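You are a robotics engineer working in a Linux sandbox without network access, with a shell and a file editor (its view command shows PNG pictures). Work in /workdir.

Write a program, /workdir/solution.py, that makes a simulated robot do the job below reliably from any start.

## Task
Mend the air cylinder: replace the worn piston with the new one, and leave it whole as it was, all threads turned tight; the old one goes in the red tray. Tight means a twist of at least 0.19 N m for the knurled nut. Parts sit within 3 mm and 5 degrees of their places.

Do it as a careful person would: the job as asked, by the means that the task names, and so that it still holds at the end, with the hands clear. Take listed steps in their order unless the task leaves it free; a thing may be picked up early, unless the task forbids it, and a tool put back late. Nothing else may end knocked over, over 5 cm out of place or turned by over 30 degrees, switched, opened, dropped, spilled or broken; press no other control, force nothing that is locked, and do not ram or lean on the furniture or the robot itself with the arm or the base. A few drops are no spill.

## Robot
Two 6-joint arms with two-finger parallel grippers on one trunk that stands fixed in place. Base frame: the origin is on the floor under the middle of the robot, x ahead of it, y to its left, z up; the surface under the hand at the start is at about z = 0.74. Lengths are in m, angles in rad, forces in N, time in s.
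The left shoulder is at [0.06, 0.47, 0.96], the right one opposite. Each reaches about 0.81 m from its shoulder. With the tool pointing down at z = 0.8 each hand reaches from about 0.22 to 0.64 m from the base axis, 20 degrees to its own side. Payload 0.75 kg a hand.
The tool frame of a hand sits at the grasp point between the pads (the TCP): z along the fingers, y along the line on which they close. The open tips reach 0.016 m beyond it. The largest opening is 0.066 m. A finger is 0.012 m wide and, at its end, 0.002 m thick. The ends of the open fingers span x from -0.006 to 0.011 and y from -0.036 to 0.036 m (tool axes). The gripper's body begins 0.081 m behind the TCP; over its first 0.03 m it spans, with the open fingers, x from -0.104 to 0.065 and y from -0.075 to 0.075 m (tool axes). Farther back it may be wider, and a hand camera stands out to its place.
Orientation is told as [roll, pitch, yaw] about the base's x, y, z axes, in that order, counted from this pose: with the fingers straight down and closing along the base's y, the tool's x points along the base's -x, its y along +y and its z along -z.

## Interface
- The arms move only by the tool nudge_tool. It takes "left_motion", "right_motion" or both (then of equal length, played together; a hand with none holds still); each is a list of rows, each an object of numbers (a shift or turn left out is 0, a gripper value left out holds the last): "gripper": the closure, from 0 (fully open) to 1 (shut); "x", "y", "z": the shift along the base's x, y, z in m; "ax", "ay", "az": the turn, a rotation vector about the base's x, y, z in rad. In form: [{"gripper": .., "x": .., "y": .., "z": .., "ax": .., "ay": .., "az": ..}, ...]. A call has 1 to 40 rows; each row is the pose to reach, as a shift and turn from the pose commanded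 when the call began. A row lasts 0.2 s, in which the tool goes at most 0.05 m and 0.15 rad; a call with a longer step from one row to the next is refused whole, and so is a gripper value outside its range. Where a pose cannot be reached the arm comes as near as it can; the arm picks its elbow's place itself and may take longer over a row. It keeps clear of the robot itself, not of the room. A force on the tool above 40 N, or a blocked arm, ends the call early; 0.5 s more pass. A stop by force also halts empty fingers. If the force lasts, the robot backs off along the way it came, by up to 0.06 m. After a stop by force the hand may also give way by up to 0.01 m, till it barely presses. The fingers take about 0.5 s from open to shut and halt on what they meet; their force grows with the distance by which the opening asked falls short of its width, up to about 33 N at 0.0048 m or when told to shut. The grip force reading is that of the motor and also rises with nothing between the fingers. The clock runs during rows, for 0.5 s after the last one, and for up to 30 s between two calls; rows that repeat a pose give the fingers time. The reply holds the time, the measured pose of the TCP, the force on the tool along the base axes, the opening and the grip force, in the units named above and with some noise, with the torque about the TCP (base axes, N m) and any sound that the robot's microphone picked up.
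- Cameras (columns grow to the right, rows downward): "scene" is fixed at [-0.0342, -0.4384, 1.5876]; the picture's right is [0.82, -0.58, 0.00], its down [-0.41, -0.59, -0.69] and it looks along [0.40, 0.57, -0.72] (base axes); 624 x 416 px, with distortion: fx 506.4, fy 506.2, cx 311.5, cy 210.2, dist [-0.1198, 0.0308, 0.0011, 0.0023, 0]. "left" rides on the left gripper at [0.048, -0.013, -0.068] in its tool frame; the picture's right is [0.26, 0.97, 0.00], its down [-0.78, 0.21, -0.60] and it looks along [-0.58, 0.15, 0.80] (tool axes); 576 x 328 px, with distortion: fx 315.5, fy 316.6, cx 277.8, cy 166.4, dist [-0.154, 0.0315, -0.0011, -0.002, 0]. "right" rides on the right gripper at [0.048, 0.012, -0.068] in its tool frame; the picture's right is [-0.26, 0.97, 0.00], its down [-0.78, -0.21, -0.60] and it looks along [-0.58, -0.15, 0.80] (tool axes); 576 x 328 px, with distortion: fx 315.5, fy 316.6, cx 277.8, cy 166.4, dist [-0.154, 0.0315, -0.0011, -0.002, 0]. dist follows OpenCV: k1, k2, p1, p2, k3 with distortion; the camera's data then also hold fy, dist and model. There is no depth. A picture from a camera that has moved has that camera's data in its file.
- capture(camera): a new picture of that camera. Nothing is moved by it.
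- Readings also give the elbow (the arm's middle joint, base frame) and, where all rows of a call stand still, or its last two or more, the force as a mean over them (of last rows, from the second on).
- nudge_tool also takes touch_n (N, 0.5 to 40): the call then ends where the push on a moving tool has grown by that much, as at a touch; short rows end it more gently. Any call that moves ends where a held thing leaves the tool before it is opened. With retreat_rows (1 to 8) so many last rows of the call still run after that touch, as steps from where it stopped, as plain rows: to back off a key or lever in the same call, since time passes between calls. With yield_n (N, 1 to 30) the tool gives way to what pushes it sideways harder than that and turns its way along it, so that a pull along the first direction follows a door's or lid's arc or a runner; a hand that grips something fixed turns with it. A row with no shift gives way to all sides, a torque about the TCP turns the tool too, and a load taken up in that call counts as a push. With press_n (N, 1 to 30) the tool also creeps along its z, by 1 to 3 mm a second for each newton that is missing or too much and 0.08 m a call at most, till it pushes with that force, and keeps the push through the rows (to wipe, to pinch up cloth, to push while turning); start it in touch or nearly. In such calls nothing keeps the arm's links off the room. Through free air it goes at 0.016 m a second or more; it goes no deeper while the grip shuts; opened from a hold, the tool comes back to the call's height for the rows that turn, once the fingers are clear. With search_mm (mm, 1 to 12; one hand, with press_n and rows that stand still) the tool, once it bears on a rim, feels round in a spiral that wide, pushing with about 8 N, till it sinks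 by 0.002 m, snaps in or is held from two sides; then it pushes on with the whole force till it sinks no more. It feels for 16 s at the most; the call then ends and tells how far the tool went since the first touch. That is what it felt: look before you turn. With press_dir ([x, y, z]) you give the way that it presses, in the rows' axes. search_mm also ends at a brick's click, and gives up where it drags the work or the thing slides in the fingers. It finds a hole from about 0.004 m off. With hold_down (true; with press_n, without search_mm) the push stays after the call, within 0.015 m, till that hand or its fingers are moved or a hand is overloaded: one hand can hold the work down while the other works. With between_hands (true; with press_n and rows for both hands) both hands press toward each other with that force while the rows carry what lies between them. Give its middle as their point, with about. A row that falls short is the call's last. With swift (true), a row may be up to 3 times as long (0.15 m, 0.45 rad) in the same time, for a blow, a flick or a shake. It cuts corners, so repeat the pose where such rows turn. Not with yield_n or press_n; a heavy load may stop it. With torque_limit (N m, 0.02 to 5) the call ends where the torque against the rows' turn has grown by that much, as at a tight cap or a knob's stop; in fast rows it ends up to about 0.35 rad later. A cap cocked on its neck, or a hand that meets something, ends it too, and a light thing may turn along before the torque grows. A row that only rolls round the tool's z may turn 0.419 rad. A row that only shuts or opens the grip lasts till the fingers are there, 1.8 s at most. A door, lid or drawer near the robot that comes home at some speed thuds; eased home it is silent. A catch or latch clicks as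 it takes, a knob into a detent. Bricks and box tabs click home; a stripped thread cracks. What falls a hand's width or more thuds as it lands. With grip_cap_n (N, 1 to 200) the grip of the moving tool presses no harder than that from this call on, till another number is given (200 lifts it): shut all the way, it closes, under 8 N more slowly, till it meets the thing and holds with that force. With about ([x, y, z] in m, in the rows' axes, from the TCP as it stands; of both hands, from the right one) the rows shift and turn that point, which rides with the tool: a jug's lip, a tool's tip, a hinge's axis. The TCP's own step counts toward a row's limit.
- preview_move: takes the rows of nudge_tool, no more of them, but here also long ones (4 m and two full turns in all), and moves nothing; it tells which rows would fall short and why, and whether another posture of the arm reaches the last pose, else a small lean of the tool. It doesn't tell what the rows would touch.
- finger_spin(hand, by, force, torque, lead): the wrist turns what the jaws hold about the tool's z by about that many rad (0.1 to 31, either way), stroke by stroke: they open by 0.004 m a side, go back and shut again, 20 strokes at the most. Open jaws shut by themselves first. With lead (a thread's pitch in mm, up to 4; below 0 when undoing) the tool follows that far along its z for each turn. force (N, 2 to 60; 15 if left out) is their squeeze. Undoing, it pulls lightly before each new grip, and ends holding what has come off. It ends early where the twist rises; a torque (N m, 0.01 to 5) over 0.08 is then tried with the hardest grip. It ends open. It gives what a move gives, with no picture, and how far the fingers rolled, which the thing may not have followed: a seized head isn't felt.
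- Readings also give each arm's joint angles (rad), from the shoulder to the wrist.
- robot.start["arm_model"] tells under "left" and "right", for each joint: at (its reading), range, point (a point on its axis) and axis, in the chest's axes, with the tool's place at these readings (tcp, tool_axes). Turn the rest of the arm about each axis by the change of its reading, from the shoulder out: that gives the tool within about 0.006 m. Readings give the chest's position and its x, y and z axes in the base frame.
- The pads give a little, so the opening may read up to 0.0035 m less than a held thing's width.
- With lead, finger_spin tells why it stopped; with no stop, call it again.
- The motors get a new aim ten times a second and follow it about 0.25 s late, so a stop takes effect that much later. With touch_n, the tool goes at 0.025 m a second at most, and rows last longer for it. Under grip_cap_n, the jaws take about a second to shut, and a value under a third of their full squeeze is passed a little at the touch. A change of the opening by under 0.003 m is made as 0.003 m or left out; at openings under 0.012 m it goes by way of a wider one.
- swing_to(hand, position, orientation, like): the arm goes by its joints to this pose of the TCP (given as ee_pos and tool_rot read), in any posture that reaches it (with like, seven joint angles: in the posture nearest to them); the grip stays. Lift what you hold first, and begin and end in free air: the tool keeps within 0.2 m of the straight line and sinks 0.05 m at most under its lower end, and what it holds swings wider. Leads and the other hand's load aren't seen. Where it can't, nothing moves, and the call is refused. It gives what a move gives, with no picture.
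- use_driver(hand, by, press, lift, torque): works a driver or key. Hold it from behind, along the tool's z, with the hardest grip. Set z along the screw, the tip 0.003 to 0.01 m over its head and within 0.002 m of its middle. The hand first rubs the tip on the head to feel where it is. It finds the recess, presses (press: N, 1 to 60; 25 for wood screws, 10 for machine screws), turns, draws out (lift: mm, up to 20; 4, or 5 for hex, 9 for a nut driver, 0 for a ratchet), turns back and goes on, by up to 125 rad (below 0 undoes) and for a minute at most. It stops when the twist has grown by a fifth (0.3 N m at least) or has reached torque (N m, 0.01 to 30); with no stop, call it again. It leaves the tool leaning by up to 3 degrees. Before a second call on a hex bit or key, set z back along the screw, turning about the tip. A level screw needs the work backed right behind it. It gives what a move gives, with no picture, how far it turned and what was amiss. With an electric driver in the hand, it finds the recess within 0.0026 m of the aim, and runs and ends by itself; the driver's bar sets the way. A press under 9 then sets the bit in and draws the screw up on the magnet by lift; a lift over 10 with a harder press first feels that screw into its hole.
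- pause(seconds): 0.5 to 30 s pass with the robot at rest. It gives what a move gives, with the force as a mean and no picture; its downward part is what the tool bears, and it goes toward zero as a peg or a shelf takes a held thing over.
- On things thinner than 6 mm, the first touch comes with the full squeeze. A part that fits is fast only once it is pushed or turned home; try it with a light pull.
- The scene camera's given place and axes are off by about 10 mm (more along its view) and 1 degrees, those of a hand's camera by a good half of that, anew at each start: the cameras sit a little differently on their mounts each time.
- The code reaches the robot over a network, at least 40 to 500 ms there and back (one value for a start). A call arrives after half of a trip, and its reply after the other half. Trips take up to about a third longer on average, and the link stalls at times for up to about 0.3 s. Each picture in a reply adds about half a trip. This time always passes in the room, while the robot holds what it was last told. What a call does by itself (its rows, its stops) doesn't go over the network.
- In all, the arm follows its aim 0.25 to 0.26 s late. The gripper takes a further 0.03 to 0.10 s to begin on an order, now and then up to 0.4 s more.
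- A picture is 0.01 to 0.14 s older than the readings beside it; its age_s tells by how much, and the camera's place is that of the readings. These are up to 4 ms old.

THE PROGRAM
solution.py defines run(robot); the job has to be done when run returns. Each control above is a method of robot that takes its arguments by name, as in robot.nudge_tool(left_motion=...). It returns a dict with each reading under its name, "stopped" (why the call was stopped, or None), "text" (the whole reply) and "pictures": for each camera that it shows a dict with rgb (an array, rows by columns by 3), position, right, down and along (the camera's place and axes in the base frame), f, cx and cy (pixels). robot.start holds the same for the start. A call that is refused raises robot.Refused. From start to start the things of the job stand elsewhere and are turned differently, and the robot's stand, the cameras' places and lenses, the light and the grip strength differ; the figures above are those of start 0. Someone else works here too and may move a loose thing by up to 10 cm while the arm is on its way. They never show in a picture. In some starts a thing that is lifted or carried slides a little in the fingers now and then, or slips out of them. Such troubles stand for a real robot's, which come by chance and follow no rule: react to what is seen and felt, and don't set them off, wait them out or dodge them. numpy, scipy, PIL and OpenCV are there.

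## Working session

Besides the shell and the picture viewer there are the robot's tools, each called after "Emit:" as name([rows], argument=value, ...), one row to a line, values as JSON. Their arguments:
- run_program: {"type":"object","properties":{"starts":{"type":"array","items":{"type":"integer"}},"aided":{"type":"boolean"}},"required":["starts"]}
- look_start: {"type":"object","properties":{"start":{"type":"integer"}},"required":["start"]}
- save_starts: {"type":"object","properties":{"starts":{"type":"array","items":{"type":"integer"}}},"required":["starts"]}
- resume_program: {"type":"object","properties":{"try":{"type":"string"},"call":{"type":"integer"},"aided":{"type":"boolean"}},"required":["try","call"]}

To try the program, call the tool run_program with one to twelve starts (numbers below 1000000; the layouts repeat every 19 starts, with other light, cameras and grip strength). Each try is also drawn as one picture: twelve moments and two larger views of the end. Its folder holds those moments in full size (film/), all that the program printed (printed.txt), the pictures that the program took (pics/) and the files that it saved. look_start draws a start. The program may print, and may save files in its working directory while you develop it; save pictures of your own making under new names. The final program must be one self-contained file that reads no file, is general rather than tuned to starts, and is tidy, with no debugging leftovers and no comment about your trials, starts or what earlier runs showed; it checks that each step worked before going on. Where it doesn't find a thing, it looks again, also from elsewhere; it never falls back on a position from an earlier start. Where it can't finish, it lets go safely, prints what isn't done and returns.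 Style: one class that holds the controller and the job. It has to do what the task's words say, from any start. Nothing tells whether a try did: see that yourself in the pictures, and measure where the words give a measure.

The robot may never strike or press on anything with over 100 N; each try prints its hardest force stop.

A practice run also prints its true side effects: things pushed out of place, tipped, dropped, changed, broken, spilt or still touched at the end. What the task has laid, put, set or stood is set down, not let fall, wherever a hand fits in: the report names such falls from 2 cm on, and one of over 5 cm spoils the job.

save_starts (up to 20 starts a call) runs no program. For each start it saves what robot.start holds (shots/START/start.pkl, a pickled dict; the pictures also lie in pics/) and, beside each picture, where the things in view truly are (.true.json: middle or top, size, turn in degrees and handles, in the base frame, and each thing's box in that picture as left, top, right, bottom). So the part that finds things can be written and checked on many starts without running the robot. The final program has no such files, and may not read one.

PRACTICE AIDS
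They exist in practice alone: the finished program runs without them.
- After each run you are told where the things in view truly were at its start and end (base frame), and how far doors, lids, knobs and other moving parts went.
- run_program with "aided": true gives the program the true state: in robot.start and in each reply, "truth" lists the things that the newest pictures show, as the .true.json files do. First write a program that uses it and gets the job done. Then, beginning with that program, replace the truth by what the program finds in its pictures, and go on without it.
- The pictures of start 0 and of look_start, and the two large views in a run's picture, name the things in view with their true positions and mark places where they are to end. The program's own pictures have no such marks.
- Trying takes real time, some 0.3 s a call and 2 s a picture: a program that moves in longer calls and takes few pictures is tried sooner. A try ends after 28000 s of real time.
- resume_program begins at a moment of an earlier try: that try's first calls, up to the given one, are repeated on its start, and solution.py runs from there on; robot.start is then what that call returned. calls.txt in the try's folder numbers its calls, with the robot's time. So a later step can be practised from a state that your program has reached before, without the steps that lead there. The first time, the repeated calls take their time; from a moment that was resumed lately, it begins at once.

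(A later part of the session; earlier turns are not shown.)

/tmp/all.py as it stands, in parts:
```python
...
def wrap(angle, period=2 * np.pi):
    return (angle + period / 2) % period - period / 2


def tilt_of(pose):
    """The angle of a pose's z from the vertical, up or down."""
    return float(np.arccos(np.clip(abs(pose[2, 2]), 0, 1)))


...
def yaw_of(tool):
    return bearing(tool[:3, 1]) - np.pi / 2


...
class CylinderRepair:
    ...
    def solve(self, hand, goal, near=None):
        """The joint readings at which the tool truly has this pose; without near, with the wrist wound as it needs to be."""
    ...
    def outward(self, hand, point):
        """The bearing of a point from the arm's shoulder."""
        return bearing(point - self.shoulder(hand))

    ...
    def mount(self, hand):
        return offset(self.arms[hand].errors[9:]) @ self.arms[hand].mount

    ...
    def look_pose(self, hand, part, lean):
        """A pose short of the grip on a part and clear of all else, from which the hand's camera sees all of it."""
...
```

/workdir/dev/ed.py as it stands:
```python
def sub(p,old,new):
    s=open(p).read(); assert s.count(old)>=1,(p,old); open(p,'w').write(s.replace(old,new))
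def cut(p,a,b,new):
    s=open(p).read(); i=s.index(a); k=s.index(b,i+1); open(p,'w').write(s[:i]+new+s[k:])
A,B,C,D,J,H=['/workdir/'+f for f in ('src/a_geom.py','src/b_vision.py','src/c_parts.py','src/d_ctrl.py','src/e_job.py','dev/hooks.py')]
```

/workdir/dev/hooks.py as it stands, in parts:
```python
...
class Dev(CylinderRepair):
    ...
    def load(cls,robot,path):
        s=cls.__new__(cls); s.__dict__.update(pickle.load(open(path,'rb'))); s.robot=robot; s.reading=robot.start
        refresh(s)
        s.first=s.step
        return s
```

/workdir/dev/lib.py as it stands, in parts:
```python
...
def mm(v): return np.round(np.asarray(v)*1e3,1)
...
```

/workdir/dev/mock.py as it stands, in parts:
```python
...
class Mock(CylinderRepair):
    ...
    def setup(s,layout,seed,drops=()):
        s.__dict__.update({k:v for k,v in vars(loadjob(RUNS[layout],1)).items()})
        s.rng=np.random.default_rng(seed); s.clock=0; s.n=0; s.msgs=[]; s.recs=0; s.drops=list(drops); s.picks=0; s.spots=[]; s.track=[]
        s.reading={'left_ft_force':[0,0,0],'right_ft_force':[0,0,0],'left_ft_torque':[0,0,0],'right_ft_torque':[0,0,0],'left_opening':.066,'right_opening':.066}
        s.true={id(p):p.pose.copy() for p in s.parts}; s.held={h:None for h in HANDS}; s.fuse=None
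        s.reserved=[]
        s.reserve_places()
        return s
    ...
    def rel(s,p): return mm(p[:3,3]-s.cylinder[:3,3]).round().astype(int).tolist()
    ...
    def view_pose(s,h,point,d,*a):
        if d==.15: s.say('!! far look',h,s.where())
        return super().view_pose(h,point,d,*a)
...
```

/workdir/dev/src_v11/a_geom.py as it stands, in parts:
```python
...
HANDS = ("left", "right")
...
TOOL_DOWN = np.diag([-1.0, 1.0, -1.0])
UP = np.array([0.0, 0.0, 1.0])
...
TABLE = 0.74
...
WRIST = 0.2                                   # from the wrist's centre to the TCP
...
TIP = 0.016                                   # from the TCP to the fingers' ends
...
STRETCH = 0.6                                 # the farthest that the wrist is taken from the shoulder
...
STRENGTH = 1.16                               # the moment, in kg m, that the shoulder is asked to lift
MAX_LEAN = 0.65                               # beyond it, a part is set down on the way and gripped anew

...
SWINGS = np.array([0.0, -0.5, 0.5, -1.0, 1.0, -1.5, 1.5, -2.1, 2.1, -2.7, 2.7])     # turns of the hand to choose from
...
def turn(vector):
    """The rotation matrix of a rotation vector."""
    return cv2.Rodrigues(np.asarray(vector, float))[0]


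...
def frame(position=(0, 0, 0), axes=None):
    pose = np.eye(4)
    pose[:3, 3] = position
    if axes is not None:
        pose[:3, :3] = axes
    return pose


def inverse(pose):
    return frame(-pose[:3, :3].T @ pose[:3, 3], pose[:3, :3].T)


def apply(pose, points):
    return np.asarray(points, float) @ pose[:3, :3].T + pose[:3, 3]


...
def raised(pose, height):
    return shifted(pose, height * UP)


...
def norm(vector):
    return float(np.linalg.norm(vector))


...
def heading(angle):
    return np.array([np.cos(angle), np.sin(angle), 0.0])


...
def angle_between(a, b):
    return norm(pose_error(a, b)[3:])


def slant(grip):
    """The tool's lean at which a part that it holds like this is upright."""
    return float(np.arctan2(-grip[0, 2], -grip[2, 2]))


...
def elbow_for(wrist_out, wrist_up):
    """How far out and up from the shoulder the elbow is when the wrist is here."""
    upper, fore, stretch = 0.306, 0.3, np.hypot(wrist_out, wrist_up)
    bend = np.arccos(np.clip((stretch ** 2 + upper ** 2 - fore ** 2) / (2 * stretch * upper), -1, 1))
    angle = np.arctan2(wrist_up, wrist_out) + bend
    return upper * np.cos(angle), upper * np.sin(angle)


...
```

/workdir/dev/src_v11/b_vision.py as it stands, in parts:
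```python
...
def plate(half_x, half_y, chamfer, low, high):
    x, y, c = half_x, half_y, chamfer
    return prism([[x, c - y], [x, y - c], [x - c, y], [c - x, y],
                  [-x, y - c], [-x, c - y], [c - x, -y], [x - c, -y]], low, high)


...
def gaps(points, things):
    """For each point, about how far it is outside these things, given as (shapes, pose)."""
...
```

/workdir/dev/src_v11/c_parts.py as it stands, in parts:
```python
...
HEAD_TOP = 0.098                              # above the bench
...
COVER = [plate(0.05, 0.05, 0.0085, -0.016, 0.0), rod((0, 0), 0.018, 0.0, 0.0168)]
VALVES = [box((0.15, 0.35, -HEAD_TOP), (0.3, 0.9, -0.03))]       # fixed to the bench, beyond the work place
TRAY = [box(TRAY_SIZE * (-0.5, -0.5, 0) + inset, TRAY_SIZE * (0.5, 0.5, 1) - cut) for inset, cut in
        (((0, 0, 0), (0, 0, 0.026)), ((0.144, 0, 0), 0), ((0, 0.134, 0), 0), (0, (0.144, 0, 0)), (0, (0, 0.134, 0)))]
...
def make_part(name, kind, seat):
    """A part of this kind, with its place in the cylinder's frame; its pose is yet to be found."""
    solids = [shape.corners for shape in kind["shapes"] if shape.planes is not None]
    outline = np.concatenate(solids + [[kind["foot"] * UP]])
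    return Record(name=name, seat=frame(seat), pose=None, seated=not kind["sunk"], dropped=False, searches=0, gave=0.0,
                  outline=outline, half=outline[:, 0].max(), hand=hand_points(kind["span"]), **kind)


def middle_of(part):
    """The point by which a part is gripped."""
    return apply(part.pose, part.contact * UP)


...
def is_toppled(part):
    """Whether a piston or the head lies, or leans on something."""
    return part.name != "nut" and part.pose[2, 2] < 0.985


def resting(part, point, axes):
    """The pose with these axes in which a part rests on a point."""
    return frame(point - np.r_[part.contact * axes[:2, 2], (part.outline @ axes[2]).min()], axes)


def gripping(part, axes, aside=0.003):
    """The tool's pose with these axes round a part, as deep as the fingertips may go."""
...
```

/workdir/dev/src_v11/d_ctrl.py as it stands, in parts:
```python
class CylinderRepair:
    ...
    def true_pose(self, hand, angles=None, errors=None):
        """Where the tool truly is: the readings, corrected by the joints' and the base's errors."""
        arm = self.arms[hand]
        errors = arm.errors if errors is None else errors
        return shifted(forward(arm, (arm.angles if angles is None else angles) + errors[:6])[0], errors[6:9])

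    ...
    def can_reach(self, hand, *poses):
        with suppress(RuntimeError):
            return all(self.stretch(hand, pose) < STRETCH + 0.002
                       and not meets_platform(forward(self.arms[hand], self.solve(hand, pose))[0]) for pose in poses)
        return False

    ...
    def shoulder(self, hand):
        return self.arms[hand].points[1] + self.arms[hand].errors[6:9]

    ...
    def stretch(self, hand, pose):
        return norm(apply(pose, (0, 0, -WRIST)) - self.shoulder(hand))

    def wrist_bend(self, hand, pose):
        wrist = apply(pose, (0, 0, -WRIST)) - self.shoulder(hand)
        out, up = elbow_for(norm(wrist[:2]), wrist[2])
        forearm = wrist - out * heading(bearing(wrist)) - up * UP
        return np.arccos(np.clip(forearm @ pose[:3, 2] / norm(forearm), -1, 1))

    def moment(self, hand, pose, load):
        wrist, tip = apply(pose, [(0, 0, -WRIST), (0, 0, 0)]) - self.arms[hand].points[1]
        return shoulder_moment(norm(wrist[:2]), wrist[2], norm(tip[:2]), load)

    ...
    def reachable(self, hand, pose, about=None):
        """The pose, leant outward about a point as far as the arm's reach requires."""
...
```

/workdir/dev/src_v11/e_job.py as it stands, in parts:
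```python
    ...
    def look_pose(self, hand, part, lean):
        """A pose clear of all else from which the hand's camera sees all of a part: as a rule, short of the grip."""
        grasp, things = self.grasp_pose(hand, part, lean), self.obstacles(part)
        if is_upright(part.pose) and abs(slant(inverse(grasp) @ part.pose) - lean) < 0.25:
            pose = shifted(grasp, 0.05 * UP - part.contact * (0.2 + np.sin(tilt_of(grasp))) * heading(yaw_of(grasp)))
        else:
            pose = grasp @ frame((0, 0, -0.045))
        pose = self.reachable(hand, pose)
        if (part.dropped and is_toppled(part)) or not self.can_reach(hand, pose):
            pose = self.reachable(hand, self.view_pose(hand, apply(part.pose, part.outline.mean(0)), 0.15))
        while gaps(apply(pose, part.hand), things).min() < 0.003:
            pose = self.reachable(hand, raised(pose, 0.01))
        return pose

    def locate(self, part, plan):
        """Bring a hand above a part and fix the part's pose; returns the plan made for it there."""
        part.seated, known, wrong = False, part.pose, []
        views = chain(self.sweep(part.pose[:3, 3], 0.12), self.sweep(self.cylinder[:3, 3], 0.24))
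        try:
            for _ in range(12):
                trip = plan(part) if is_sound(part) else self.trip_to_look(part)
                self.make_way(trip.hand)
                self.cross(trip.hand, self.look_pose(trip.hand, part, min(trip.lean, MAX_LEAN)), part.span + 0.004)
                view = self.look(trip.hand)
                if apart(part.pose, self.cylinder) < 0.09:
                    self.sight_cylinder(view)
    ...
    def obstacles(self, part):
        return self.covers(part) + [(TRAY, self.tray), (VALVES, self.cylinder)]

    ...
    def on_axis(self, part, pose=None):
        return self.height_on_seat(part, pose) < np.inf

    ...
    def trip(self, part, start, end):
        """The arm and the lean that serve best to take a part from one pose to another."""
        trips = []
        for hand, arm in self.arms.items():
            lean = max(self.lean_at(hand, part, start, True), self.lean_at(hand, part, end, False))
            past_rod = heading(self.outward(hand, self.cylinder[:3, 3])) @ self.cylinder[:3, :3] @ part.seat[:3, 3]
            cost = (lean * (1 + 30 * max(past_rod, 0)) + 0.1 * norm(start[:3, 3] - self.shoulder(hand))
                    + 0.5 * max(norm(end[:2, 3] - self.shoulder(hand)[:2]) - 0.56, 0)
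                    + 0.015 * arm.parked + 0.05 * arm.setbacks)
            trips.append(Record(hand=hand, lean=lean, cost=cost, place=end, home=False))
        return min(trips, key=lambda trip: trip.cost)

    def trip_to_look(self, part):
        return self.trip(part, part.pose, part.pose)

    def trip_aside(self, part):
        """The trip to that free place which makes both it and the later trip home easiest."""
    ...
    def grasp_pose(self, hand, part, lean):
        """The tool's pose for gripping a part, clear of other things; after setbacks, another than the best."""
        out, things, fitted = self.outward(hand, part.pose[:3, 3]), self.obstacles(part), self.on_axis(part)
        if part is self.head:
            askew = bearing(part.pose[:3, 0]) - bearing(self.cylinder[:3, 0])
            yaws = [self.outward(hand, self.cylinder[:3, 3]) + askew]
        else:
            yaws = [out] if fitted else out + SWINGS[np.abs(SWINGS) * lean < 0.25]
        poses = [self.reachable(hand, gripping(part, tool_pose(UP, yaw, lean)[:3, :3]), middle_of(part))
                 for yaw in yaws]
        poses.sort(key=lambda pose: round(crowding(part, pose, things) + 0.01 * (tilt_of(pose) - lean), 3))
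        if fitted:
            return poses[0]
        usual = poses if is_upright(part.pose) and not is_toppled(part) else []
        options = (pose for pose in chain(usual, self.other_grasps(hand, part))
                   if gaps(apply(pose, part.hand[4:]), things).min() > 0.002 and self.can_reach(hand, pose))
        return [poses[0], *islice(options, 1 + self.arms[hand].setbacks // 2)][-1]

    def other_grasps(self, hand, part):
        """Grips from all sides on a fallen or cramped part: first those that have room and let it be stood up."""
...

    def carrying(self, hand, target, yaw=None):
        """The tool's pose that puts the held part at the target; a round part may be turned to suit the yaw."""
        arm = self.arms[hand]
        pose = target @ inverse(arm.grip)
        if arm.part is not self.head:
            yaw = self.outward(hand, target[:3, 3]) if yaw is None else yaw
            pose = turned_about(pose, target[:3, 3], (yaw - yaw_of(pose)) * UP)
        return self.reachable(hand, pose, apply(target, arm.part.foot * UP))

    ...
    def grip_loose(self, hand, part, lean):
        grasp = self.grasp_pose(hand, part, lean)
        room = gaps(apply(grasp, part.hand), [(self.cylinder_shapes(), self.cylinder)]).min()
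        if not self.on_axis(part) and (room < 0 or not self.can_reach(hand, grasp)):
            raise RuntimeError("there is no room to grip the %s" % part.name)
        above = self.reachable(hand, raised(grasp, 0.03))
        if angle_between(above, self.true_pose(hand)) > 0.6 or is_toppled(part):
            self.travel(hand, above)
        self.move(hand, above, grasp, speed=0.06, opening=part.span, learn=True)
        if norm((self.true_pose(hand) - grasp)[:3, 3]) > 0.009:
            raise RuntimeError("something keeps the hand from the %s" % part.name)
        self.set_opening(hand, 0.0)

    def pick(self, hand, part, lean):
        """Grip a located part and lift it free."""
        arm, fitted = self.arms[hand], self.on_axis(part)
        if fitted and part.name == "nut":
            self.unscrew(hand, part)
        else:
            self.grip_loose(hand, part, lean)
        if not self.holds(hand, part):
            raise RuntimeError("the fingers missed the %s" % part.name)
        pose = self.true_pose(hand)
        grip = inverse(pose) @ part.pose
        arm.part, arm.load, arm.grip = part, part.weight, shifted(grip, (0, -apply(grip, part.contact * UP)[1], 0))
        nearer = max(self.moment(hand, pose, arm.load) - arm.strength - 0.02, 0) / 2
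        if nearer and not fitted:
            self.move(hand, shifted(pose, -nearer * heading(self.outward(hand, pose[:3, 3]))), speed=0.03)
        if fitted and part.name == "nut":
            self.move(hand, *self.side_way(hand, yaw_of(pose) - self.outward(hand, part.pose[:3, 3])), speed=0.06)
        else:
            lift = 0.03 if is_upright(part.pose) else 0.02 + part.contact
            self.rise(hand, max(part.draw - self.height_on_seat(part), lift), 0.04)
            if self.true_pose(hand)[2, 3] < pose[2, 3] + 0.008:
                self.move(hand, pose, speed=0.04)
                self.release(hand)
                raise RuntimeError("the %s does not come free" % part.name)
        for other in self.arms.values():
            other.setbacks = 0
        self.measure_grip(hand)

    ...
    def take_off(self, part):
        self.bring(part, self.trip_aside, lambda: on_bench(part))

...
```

```bash
cd /workdir && cat > /tmp/e.py <<'E'
exec(open('/workdir/dev/ed.py').read())
sub(C,'''VALVES = [''','''HULL = [plate(0.05, 0.05, 0.0085, -HEAD_TOP, 0.0)]               # what a hand has to pass on its way down
VALVES = [''')
sub(C,'''dropped=False, searches=0, gave=0.0,
                  outline=outline, half''','''dropped=False, searches=0, gave=0.0,
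                  taker=None, outline=outline, half''')
sub(J,'''                    + 0.015 * arm.parked + 0.05 * arm.setbacks)''','''                    + 0.015 * arm.parked + 0.05 * arm.setbacks + 9 * (start is part.pose and part.taker not in (None, hand)))'''.replace(' + 9 * (start','\n                    + 9 * (start'))
sub(J,'''    def trip_to_look(self, part):
        return self.trip(part, part.pose, part.pose)''','''    def trip_to_look(self, part):
        return self.trip_aside(part) if part.taker else self.trip(part, part.pose, part.pose)''')
sub(J,'''                   if gaps(apply(pose, part.hand[4:]), things).min() > 0.002 and self.can_reach(hand, pose))
''','''                   if gaps(apply(pose, part.hand[4:]), things).min() > 0.002 and self.can_reach(hand, pose))
        if part.taker:
            options = (pose for _, pose in self.tight_grasps(hand, part))
''')
sub(J,'''    def carrying(self, hand, target, yaw=None):''','''    def tight_grasps(self, hand, part):
        """Grips that get a nut out of a corner, be they shallow, askew or brushing; each with its cost, least first."""
        things, taken = self.obstacles(part) + [(HULL, self.cylinder)], []

        def rated(poses):
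            poses = [pose for pose in poses if self.stretch(hand, pose) < STRETCH
                     and apply(inverse(pose), middle_of(part))[2] < TIP - 0.0025
                     and apply(pose, part.hand[4:])[:, 2].min() > TABLE + 0.003]
            rooms = gaps(np.reshape([apply(pose, part.hand) for pose in poses], (-1, len(part.hand), 3)), things).min(1)
            options = []
            for pose, room in zip(poses, rooms):
                grip = inverse(pose) @ part.pose
                across, _, depth = apply(grip, part.contact * UP)
                cost = np.interp(abs(grip[1, 2]), (0, 0.3, 0.5, 0.9, 1), (0, 0.002, 0.007, 0.007, 0.004))
                cost += 0.003 * abs(slant(grip) - np.clip(slant(grip), *part.leans)) / np.pi
                cost += 0.3 * (abs(across - 0.003) + depth) + 0.001 * angle_between(pose, self.true_pose(hand))
                options.append((cost - min(room, 0.007), room, pose))
            return sorted(options, key=lambda option: option[0])

        leans = [lean * heading(way) for lean in (0.1, 0.3, 0.45, 0.6, 0.75, 0.9) for way in np.arange(16) * np.pi / 8]
        rough = rated(gripping(part, turn(lean) @ turn(yaw * UP) @ TOOL_DOWN)
                      for lean, yaw in product(leans, np.arange(24) * np.pi / 12))
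        rough = list(islice((pose for _, _, pose in rough if self.can_reach(hand, pose)), 40))
        for cost, room, pose in rated(pose @ frame((aside, 0, -back))
                                      for pose, aside, back in product(rough, (0, -0.004, 0.004), (0, 0.004))):
            if room > -BRUSH and all(angle_between(pose, other) > 0.25 for other in taken):
                taken.append(pose)
                yield cost, pose

    def choose_taker(self, nut):
        """Leave a nut in a corner to the hand that gets at it best, if one does."""
        costs = {hand: cost for hand in HANDS for cost, _ in islice(self.tight_grasps(hand, nut), 1)}
        nut.taker, nut.dropped = min(costs, key=costs.get, default=None), True

    def carrying(self, hand, target, yaw=None):''')
sub(J,'''        if not self.on_axis(part) and (room < 0 or not self.can_reach(hand, grasp)):
''','''        if not self.on_axis(part) and (room < (-BRUSH if part.taker else 0) or not self.can_reach(hand, grasp)):
            if part.name == "nut":
                self.choose_taker(part)
''')
sub(J,'''        for other in self.arms.values():
            other.setbacks = 0
''','''        part.taker = None
        for other in self.arms.values():
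            other.setbacks = 0
''')
sub(A,'''MAX_LEAN = ''','''BRUSH = 0.004                                 # how far a hand may have to yield to things, to get a nut from a corner
MAX_LEAN = ''')
E
python3 /tmp/e.py && cat src/*.py | awk 'length>120'; cat > /tmp/rec.py <<'E'
import os; os.environ['OMP_NUM_THREADS']=os.environ['OPENBLAS_NUM_THREADS']='1'
exec(open('/workdir/dev/mock.py').read())
cases=pickle.load(open('/tmp/ca1.pkl','rb'))+pickle.load(open('/tmp/ca2.pkl','rb'))
made={}
for i in map(int,sys.argv[1:]):
    if i<0:
        l,k=11,1
    else: l,k,pose=cases[i]
    if l not in made: made[l]=Mock.__new__(Mock).setup(l,0).reserved
    keep=Mock.reserve_places; Mock.reserve_places=lambda s:None
    s=Mock.__new__(Mock).setup(l,0); Mock.reserve_places=keep; s.reserved=made[l]; p=s.nuts[k]
    if i<0: pose=resting(p,np.r_[s.cylinder[:2,3]+(.035,.087),TABLE],turn(np.pi/2*UP)@turn((0,.87,0)))
    p.seated=False; p.pose=pose.copy(); s.true[id(p)]=pose.copy(); p.dropped=True; t=time.time()
    try: s.take_off(p); r='ok'
    except (RuntimeError,Abort) as e: r='FAIL %s'%e
    print('==',i,'layout',l,s.rel(pose)[:2],round(np.degrees(np.arccos(pose[2,2].clip(-1,1)))),r,'picks',s.picks,'clock %d cpu %d'%(s.clock,time.time()-t))
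    print('    ',' | '.join(m.strip()[:48] for m in s.msgs if 'recover there is no room' not in m)[:420],flush=True)
E
(timeout 100 python3 /tmp/rec.py -1 0 3 7 9 12 15 19 21 24 > /tmp/s1.txt 2>&1 &  timeout 100 python3 /tmp/rec.py 25 28 32 34 36 41 44 47 54 57 > /tmp/s2.txt 2>&1; wait); cat /tmp/s1.txt /tmp/s2.txt
```

```text
(no output)
```

```bash
cd /workdir && cat src/*.py > /tmp/all.py; sed -n 196,262p /tmp/all.py; grep -n -E "^(WRIST|STRAIGHT)" /tmp/all.py; cat > /tmp/t.py <<'E'
import os; os.environ['OMP_NUM_THREADS']=os.environ['OPENBLAS_NUM_THREADS']='1'
exec(open('/workdir/dev/mock.py').read())
Mock.reserve_places=lambda s:None
s=Mock.__new__(Mock).setup(11,0); print(s.arms['left'].limits, s.arms['left'].axes if hasattr(s.arms['left'],'axes') else '')
rng=np.random.default_rng(0)
for h in HANDS:
  n=0
  for k in range(400):
    l,a,y=rng.uniform(0,.9),rng.uniform(0,6.28),rng.uniform(0,6.28)
    P=frame(np.r_[s.cylinder[:2,3]+(.035,.087),.76],turn(l*heading(a))@turn(y*UP)@TOOL_DOWN)
    if s.stretch(h,P)<STRETCH:
        t=time.time(); r=s.can_reach(h,P); t=time.time()-t; n+=1
        print(h,r,'%.3f'%t,'bend %.2f'%s.wrist_bend(h,P),s.solve(h,P).round(2) if r else '', 'lean %.2f yaw %.1f'%(l,wrap(yaw_of(P)-s.outward(h,P[:3,3]))))
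        if n>11: break
E
python3 /tmp/t.py
```

```text
def elbow_for(wrist_out, wrist_up):
    """How far out and up from the shoulder the elbow is when the wrist is here."""
    upper, fore, stretch = 0.306, 0.3, np.hypot(wrist_out, wrist_up)
    bend = np.arccos(np.clip((stretch ** 2 + upper ** 2 - fore ** 2) / (2 * stretch * upper), -1, 1))
    angle = np.arctan2(wrist_up, wrist_out) + bend
    return upper * np.cos(angle), upper * np.sin(angle)


def shoulder_moment(wrist_out, wrist_up, tip_out, load):
    """What arm and load weigh on the shoulder, in kg m, from where the wrist and the TCP are."""
    return 0.843 * elbow_for(wrist_out, wrist_up)[0] + 0.948 * wrist_out + (0.365 + load / 9.81) * tip_out


def forward(arm, angles):
    """The tool's pose at these joint angles, and its Jacobian."""
    pose, axes, points = np.eye(4), [], []
    for axis, point, angle in zip(arm.axes, arm.points, angles - arm.zero):
        axes.append(pose[:3, :3] @ axis)
        points.append(apply(pose, point))
        rotation = turn(axis * angle)
        pose = pose @ frame(point - rotation @ point, rotation)
    pose = pose @ arm.tool
    axes = np.array(axes)
    return pose, np.r_[np.cross(axes, pose[:3, 3] - np.array(points)).T, axes.T]


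def pose_error(goal, pose):
    return np.r_[goal[:3, 3] - pose[:3, 3], turn_vector(goal[:3, :3] @ pose[:3, :3].T)]


def short_steps(arm, commands):
    """The commands, with more between them where a step would be too long for a row."""
    steps = [arm.command]
    for command in commands:
        way = pose_error(forward(arm, command)[0], forward(arm, steps[-1])[0])
        steps += list(np.linspace(steps[-1], command, int(max(norm(way[:3]) / 0.046, norm(way[3:]) / 0.14)) + 2)[1:])
    return steps[1:]


def backward(arm, goal, angles):
    """Joint angles for a tool pose, starting from the given ones, and the error that is left.

    Where the wrist is nearly straight, the tool may tilt a little, so that the forearm need not spin round.
    """
    for _ in range(40):
        pose, jacobian = forward(arm, angles)
        error, slack = pose_error(goal, pose), 0.1 * max(1 - (angles[4] / 0.3) ** 2, 0)
        weighted, spring = jacobian.T * (100, 100, 100, 1, 1, 1), np.diag((0, 0, 0, slack ** 2, 0, 0))
        step = np.linalg.solve(weighted @ jacobian + spring + 1e-6 * np.eye(6), weighted @ error - spring @ angles)
        if np.abs(step).max() < 4e-6:
            break
        angles = np.clip(angles + step * min(1.0, 0.4 / np.abs(step).max()), *arm.limits)
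    return angles, max(norm(error[:3]) - 0.02 * slack, norm(error[3:]) - slack)


# ---------------------------------------------------------------------------------- shapes

def prism(corners, low, high, edges=True):
    """An upright convex solid; its corners run anticlockwise."""
    corners = np.asarray(corners, float)
    sides = np.roll(corners, -1, 0) - corners
    out = sides[:, ::-1] * [1, -1] / np.linalg.norm(sides, axis=1)[:, None]
    shape = Record(planes=np.r_[np.c_[out, np.zeros(len(out))], [UP, -UP]],
                   reach=np.r_[(out * corners).sum(1), high, -low], round=None, edges=[],
                   corners=np.array([[*corner, z] for corner in corners for z in (low, high)]))
    if edges:
        for a, side in zip(corners, sides):
25:WRIST = 0.2                                   # from the wrist's centre to the TCP
31:STRAIGHT_ELBOW = 0.23
33:WRIST_BEND = 2.12                             # the farthest that it is bent
[[-3.0543 -1.8151  0.23   -3.0543 -1.8326 -3.0543]
 [ 3.0543  1.2217  3.1067  3.0543  2.1991  3.0543]] [[ 0.      0.     -1.    ]
 [ 0.8032  0.5957  0.    ]
 [ 0.8032  0.5957  0.    ]
 [-0.5956  0.803   0.0217]
 [ 0.8032  0.5958 -0.0023]
 [-0.0115  0.0116 -0.9999]]
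left True 0.014 bend 0.56 [ 1.02  1.18  0.85 -1.    0.49  0.4 ] lean 0.88 yaw -1.4
left False 0.133 bend 0.86  lean 0.65 yaw 2.8
left True 0.013 bend 0.52 [ 0.83  1.15  0.82  0.49  0.45 -2.34] lean 0.73 yaw 2.7
left False 0.134 bend 0.77  lean 0.79 yaw 2.9
left True 0.021 bend 0.17 [ 0.87  1.09  1.03  0.54  0.11 -2.44] lean 0.88 yaw 3.0
left False 0.130 bend 0.77  lean 0.88 yaw -0.7
left True 0.013 bend 0.58 [ 1.02  1.18  0.82 -0.88  0.51 -0.58] lean 0.84 yaw -0.0
left True 0.011 bend 0.30 [ 0.86  1.1   0.96  0.47  0.24 -0.76] lean 0.81 yaw 1.0
left True 0.013 bend 0.64 [0.85 1.19 0.7  0.28 0.58 0.38] lean 0.64 yaw -0.2
left True 0.012 bend 0.57 [ 0.83  1.17  0.78  0.47  0.5  -1.95] lean 0.71 yaw 2.4
left True 0.014 bend 0.64 [ 0.95  1.19  0.71 -0.3   0.57  1.26] lean 0.65 yaw -1.6
left True 0.101 bend 0.41 [0.86 1.12 0.89 0.29 0.34 2.6 ] lean 0.74 yaw -2.5
right True 0.013 bend 1.32 [0.66 1.19 0.59 0.19 1.34 0.51] lean 0.23 yaw -0.6
right False 0.134 bend 1.08  lean 0.21 yaw -3.0
right False 0.130 bend 1.36  lean 0.65 yaw 1.5
right True 0.011 bend 1.08 [ 0.71  1.06  0.85  0.06  1.1  -0.34] lean 0.17 yaw 0.3
right True 0.017 bend 0.23 [ 0.81  0.83  1.53 -1.38  0.25 -0.39] lean 0.77 yaw 1.9
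right True 0.013 bend 0.61 [ 0.78  0.9   1.24 -0.25  0.63  2.94] lean 0.42 yaw -2.8
right True 0.018 bend 0.61 [ 0.91  0.91  1.36  2.   -0.59  0.57] lean 0.75 yaw -2.8
right True 0.020 bend 0.25 [ 0.82  0.83  1.58  1.25 -0.24 -1.69] lean 0.82 yaw 0.2
right False 0.131 bend 1.40  lean 0.67 yaw 1.9
right True 0.013 bend 1.31 [ 0.72  1.18  0.61  0.02  1.32 -1.32] lean 0.09 yaw 1.3
right True 0.013 bend 0.69 [0.58 0.93 1.26 0.78 0.7  2.69] lean 0.64 yaw 3.0
right True 0.016 bend 0.26 [ 0.79  0.83  1.62  0.68 -0.24  1.41] lean 0.89 yaw -2.3
```

```bash
cd /workdir && cat > /tmp/t.py <<'E'
import os; os.environ['OMP_NUM_THREADS']=os.environ['OPENBLAS_NUM_THREADS']='1'
exec(open('/workdir/dev/mock.py').read())
Mock.reserve_places=lambda s:None
s=Mock.__new__(Mock).setup(11,0)
rng=np.random.default_rng(0)
for h in HANDS:
  n=0
  for k in range(400):
    l,a,y=rng.uniform(0,.9),rng.uniform(0,6.28),rng.uniform(0,6.28)
    P=frame(np.r_[s.cylinder[:2,3]+(.035,.087),.76],turn(l*heading(a))@turn(y*UP)@TOOL_DOWN)
    if s.stretch(h,P)<STRETCH:
        r=s.can_reach(h,P); n+=1; w=apply(P,(0,0,-WRIST))-s.shoulder(h)
        print(h[0],int(r),'%.3f'%elbow_for(norm(w[:2]),w[2])[1],s.solve(h,P)[1].round(2) if r else '',end=' | ')
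        if n>14: break
E
python3 /tmp/t.py; cat > /tmp/e.py <<'E'
exec(open('/workdir/dev/ed.py').read())
sub(D,'''    def moment(self, hand, pose, load):''','''    def suits(self, hand, pose):
        """A quick test whether a pose leaves shoulder, elbow and wrist well within their ranges."""
        wrist = apply(pose, (0, 0, -WRIST)) - self.shoulder(hand)
        return (norm(wrist) < STRETCH and elbow_for(norm(wrist[:2]), wrist[2])[1] > LOW_ELBOW
                and 0.3 < self.wrist_bend(hand, pose) < WRIST_BEND)

    def moment(self, hand, pose, load):''')
sub(A,'''WRIST_BEND = ''','''LOW_ELBOW = 0.05                              # the elbow's least height above the shoulder
WRIST_BEND = ''')
sub(J,'''[pose for pose in poses if self.stretch(hand, pose) < STRETCH
''','''[pose for pose in poses if self.suits(hand, pose)
''')
sub(J,'''        rough = list(islice((pose for _, _, pose in rough if self.can_reach(hand, pose)), 40))
        for cost, room, pose in rated(pose @ frame((aside, 0, -back))
                                      for pose, aside, back in product(rough, (0, -0.004, 0.004), (0, 0.004))):
            if room > -BRUSH and all(angle_between(pose, other) > 0.25 for other in taken):
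                taken.append(pose)
                yield cost, pose''','''        for cost, room, pose in rated(pose @ frame((aside, 0, -back)) for (_, _, pose), aside, back in
                                      product(rough[:60], (0, -0.004, 0.004), (0, 0.004))):
            if room > -BRUSH and all(angle_between(pose, other) > 0.25 for other in tried):
                tried.append(pose)
                if self.can_reach(hand, pose):
                    yield cost, pose''')
sub(J,'''things, taken = ''','''things, tried = ''')
E
python3 /tmp/e.py;  (FH=50 python3 /tmp/rec.py -1 0 3 7 9 12 15 19 21 24 > /tmp/s1.txt 2>&1 &  FH=50 python3 /tmp/rec.py 25 28 32 34 36 41 44 47 54 57 > /tmp/s2.txt 2>&1; wait); cat /tmp/s1.txt /tmp/s2.txt; sed -n 25,38p src/a_geom.py
```

```text
l 1 0.060 1.18 | l 0 0.024  | l 1 0.067 1.15 | l 0 0.034  | l 1 0.087 1.09 | l 0 0.032  | l 1 0.059 1.18 | l 1 0.082 1.1 | l 1 0.056 1.19 | l 1 0.063 1.17 | l 1 0.057 1.19 | l 1 0.076 1.12 | l 1 0.081 1.1 | l 1 0.058 1.18 | l 1 0.071 1.14 | r 1 0.159 0.83 | r 1 0.117 0.99 | r 1 0.097 1.05 | r 1 0.116 0.99 | r 0 0.045  | r 1 0.093 1.07 | r 1 0.072 1.14 | r 1 0.143 0.89 | r 1 0.124 0.96 | r 1 0.093 1.07 | r 1 0.051 1.21 | r 1 0.098 1.05 | r 1 0.079 1.12 | r 1 0.127 0.95 | r 1 0.111 1.0 | Timeout (0:00:50)!
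Thread 0x00007ff545d1a780 (most recent call first):
  File "<string>", line 57 in turn
  File "<string>", line 216 in forward
  File "<string>", line 861 in true_pose
  File "<string>", line 71 in send
  File "<string>", line 990 in follow
  File "<string>", line 1000 in move
  File "<string>", line 1047 in cross
  File "<string>", line 1074 in park
  File "<string>", line 1019 in make_way
  File "<string>", line 1023 in travel
  File "<string>", line 1223 in sweep
  File "<string>", line 1386 in <genexpr>
  File "<string>", line 1387 in <genexpr>
  File "<string>", line 1387 in locate
  File "<string>", line 1785 in attempt
  File "<string>", line 1772 in persist
  File "<string>", line 1796 in bring
  File "<string>", line 1966 in take_off
  File "/tmp/rec.py", line 14 in <module>
Timeout (0:00:50)!
Thread 0x00007fd3820f6780 (most recent call first):
  File "<string>", line 57 in turn
  File "<string>", line 1553 in <genexpr>
  File "<string>", line 1538 in rated
  File "<string>", line 1553 in tight_grasps
  File "<string>", line 1516 in <genexpr>
  File "<string>", line 1517 in grasp_pose
  File "<string>", line 1353 in look_pose
  File "<string>", line 1373 in locate
  File "<string>", line 1785 in attempt
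  File "<string>", line 1772 in persist
  File "<string>", line 1796 in bring
  File "<string>", line 1966 in take_off
  File "/tmp/rec.py", line 14 in <module>
WRIST = 0.2                                   # from the wrist's centre to the TCP
FULL_OPENING = 0.066
TIP = 0.016                                   # from the TCP to the fingers' ends
FINGER = np.array([(-0.0017, 0, 0.016), (0.0082, 0, 0.016), (0.0082, 0.002, 0.016), (-0.0017, 0.002, 0.016),
                   (0.0142, 0.002, -0.014), (0.0142, 0.015, -0.014), (-0.0196, 0.0049, -0.034), (-0.032, 0.008, -0.068),
                   (0.021, 0.06, -0.014), (-0.032, 0.06, -0.068), (0.025, 0.008, -0.05)])
STRAIGHT_ELBOW = 0.23
STRETCH = 0.6                                 # the farthest that the wrist is taken from the shoulder
LOW_ELBOW = 0.05                              # the elbow's least height above the shoulder
WRIST_BEND = 2.12                             # the farthest that it is bent
STRENGTH = 1.16                               # the moment, in kg m, that the shoulder is asked to lift
BRUSH = 0.004                                 # how far a hand may have to yield to things, to get a nut from a corner
MAX_LEAN = 0.65                               # beyond it, a part is set down on the way and gripped anew
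```

```bash
cd /workdir && cat > /tmp/t.py <<'E'
import os; os.environ['OMP_NUM_THREADS']=os.environ['OPENBLAS_NUM_THREADS']='1'
exec(open('/workdir/dev/mock.py').read())
Mock.reserve_places=lambda s:None
cases=pickle.load(open('/tmp/ca1.pkl','rb'))+pickle.load(open('/tmp/ca2.pkl','rb'))
for i in map(int,sys.argv[1:]):
    l,k,pose=cases[i] if i>=0 else (11,1,None)
    s=Mock.__new__(Mock).setup(l,0); p=s.nuts[k]
    if i<0: pose=resting(p,np.r_[s.cylinder[:2,3]+(.035,.087),TABLE],turn(np.pi/2*UP)@turn((0,.87,0)))
    p.seated=False; p.pose=pose.copy(); s.true[id(p)]=pose.copy(); p.dropped=True; t=time.time()
    s.choose_taker(p); h=p.taker; t=time.time()-t
    if not h: print(i,'none'); continue
    c,g=next(s.tight_grasps(h,p)); grip=inverse(g)@p.pose
    def sees(P):
        s.reading[h+'_opening']=.038
        return s.sees(Record(camera=h,pose=P@s.mount(h)),p)
    L=s.look_pose(h,p,.3)
    print(i,l,s.rel(pose)[:2],h,'t %.1f cost %.1f room %.1f'%(t,c*1e3,1e3*gaps(apply(g,p.hand),s.obstacles(p)).min()),'lean %.2f yaw %.1f askew %.2f slant %.1f'%(tilt_of(g),wrap(yaw_of(g)-s.outward(h,g[:3,3])),grip[1,2],slant(grip)),'look',sees(L),mm(apply(inverse(L),middle_of(p))),'back',sees(g@frame((0,0,-.045))),mm(gaps(apply(g@frame((0,0,-.045)),p.hand),s.obstacles(p)).min()),'view',sees(s.view_pose(h,middle_of(p),.151)),flush=True)
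E
(timeout 60 python3 /tmp/t.py -1 0 3 7 9 12 15 19 21 24 > /tmp/s1.txt 2>&1 &  timeout 60 python3 /tmp/t.py 25 28 32 34 36 41 44 47 54 57 > /tmp/s2.txt 2>&1; wait); cat /tmp/s1.txt /tmp/s2.txt; grep -n "def mount" -A6 /tmp/all.py
```

```text
-1 11 [35, 78] left t 4.9 cost 4.0 room 0.9 lean 0.60 yaw -0.6 askew 0.19 slant -0.3 look False [ 3.   0.  55.1] back False 8.6 view True
0 0 [18, 78] left t 9.1 cost 2.9 room 5.0 lean 0.45 yaw -1.1 askew 0.25 slant -1.2 look True [ 7.  -0.  55.8] back True 13.5 view True
3 0 [-70, -41] right t 3.8 cost 8.5 room -0.4 lean 0.10 yaw -0.9 askew -0.01 slant -3.0 look True [-0.7 -0.  57.7] back True 7.4 view True
7 1 [74, 16] right t 2.6 cost 16.4 room -2.3 lean 0.45 yaw 2.5 askew -0.49 slant -1.8 look True [ 3.   0.  58.2] back True 6.7 view False
9 1 [49, 93] left t 2.7 cost -3.5 room 8.1 lean 0.45 yaw -0.5 askew 0.06 slant 0.4 look True [18.  -2.8 57.3] back True 15.3 view True
12 1 [46, 111] left t 1.4 cost 6.0 room 1.0 lean 0.45 yaw 0.0 askew 0.00 slant -2.7 look True [ 0.3 -0.  58.4] back True 10.3 view True
25 10 [88, 104] left t 4.1 cost 5.6 room 3.5 lean 0.60 yaw -0.2 askew -0.96 slant 1.6 look False [ 3.  -0.  54.8] back False 8.6 view True
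28 10 [68, 85] left t 3.8 cost 5.3 room 3.6 lean 0.45 yaw 0.0 askew 0.98 slant -0.0 look True [ 7.   0.  54.9] back True 13.6 view True
32 10 [65, -16] right t 7.0 cost 3.0 room 5.2 lean 0.60 yaw 2.2 askew 0.26 slant -0.2 look True [-1.   0.  56.4] back True 30.7 view False
34 11 [60, 76] left t 2.7 cost 7.1 room -1.9 lean 0.75 yaw -0.1 askew 0.18 slant 0.7 look False [ 3.   0.  57.3] back False 11.5 view True
36 none
41 none
44 none
47 12 [60, 66] left t 2.8 cost 7.8 room 1.4 lean 0.75 yaw -0.1 askew 0.96 slant 0.4 look False [ 3.   0.  57.6] back False 10.7 view True
54 13 [73, 99] left t 2.0 cost 6.6 room 1.1 lean 0.45 yaw 0.0 askew -0.00 slant -2.7 look True [ 8.3  0.  58.4] back True 13.8 view True
1094:    def mount(self, hand):
1095-        return offset(self.arms[hand].errors[9:]) @ self.arms[hand].mount
1096-
1097-    def look(self, camera):
1098-        """A new picture; for a hand, with the camera's true pose and the fingers noted."""
1099-        view = make_view(self.call("capture", camera=camera)["pictures"][camera])
1100-        view.camera = camera
```

```bash
cd /workdir && cat > /tmp/e.py <<'E'
exec(open('/workdir/dev/ed.py').read())
sub(J,'''        things, tried = self.obstacles(part) + [(HULL, self.cylinder)], []

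        def rated(poses):''','''        def rated(poses, things):''')
sub(J,'''        rough = rated(gripping(part, turn(lean) @ turn(yaw * UP) @ TOOL_DOWN)
                      for lean, yaw in product(leans, np.arange(24) * np.pi / 12))
        for cost, room, pose in rated(pose @ frame((aside, 0, -back)) for (_, _, pose), aside, back in
                                      product(rough[:60], (0, -0.004, 0.004), (0, 0.004))):
''','''        attitudes = product(map(turn, leans), [turn(yaw * UP) @ TOOL_DOWN for yaw in np.arange(24) * np.pi / 12])
        hull, tried = [(HULL, self.cylinder)], []
        rough = rated((gripping(part, lean @ axes) for lean, axes in attitudes), hull + [(TRAY, self.tray)])
        fine = (pose @ frame((aside, 0, -back))
                for (_, _, pose), aside, back in product(rough[:90], (0, -0.004, 0.004), (0, 0.004)))
        for cost, room, pose in rated(fine, hull + self.obstacles(part)):
''')
sub(J,'''        if (part.dropped and is_toppled(part)) or not self.can_reach(hand, pose):
            pose = self.reachable(hand, self.view_pose(hand, apply(part.pose, part.outline.mean(0)), 0.15))
        while gaps(apply(pose, part.hand), things).min() < 0.003:
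            pose = self.reachable(hand, raised(pose, 0.01))
        return pose
''','''        if (part.dropped and is_toppled(part)) or not self.can_reach(hand, pose):
            pose = self.reachable(hand, self.view_pose(hand, apply(part.pose, part.outline.mean(0)), 0.15))

        def cleared(pose):
            while gaps(apply(pose, part.hand), things).min() < 0.003:
                pose = self.reachable(hand, raised(pose, 0.01))
            return pose

        def in_sight(pose):
            rays = np.linspace(apply(part.pose, part.outline), (pose @ self.mount(hand))[:3, 3], 16)[1:]
            return self.can_reach(hand, pose) and np.mean(gaps(rays, things).min(0) > 0) > 0.8

        if part.taker:
            others = (self.view_pose(hand, middle_of(part), 0.11, swing) for swing in SWINGS)
            return next(filter(in_sight, map(cleared, chain([pose], others))), cleared(pose))
        return cleared(pose)
''')
E
python3 /tmp/e.py; cat src/*.py | awk 'length>120'; sed -i 's/^import faulthandler.*/made={}/' /tmp/rec.py; (timeout 60 python3 /tmp/t.py -1 7 25 32 34 47 > /tmp/s1.txt 2>&1 &  timeout 60 python3 /tmp/rec.py -1 9 25 > /tmp/s2.txt 2>&1; wait); cat /tmp/s1.txt /tmp/s2.txt
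```

```text
-1 11 [35, 78] left t 3.6 cost 4.0 room 0.9 lean 0.60 yaw -0.6 askew 0.19 slant -0.3 look True [-45.   0. 110.] back False 8.6 view True
7 1 [74, 16] right t 1.8 cost 16.4 room -2.3 lean 0.45 yaw 2.5 askew -0.49 slant -1.8 look True [ 3.   0.  58.2] back True 6.7 view False
25 10 [88, 104] left t 3.6 cost 5.6 room 3.5 lean 0.60 yaw -0.2 askew -0.96 slant 1.6 look True [-45.  -0. 110.] back False 8.6 view True
32 10 [65, -16] right t 4.3 cost 3.0 room 5.2 lean 0.60 yaw 2.2 askew 0.26 slant -0.2 look True [-1.   0.  56.4] back True 30.7 view False
34 11 [60, 76] left t 1.9 cost 7.1 room -1.9 lean 0.75 yaw -0.1 askew 0.18 slant 0.7 look True [-45.   0. 110.] back False 11.5 view True
47 12 [60, 66] left t 2.6 cost 7.8 room 1.4 lean 0.75 yaw -0.1 askew 0.96 slant 0.4 look True [-45.   0. 110.] back False 10.7 view True
== -1 layout 11 [35, 78] 50 ok picks 2 clock 85 cpu 11
     pick nut right lean 0.00 [35, 78, -92] 50 | pick nut left lean 0.57 [35, 78, -92] 50 | down [-7, 272, -98] swing 1.0
== 9 layout 1 [49, 93] 0 ok picks 2 clock 60 cpu 39
     pick nut left lean 0.37 [49, 93, -98] 0 | pick nut left lean 0.37 [49, 93, -98] 0 | down [-48, 285, -98] swing -0.5
```

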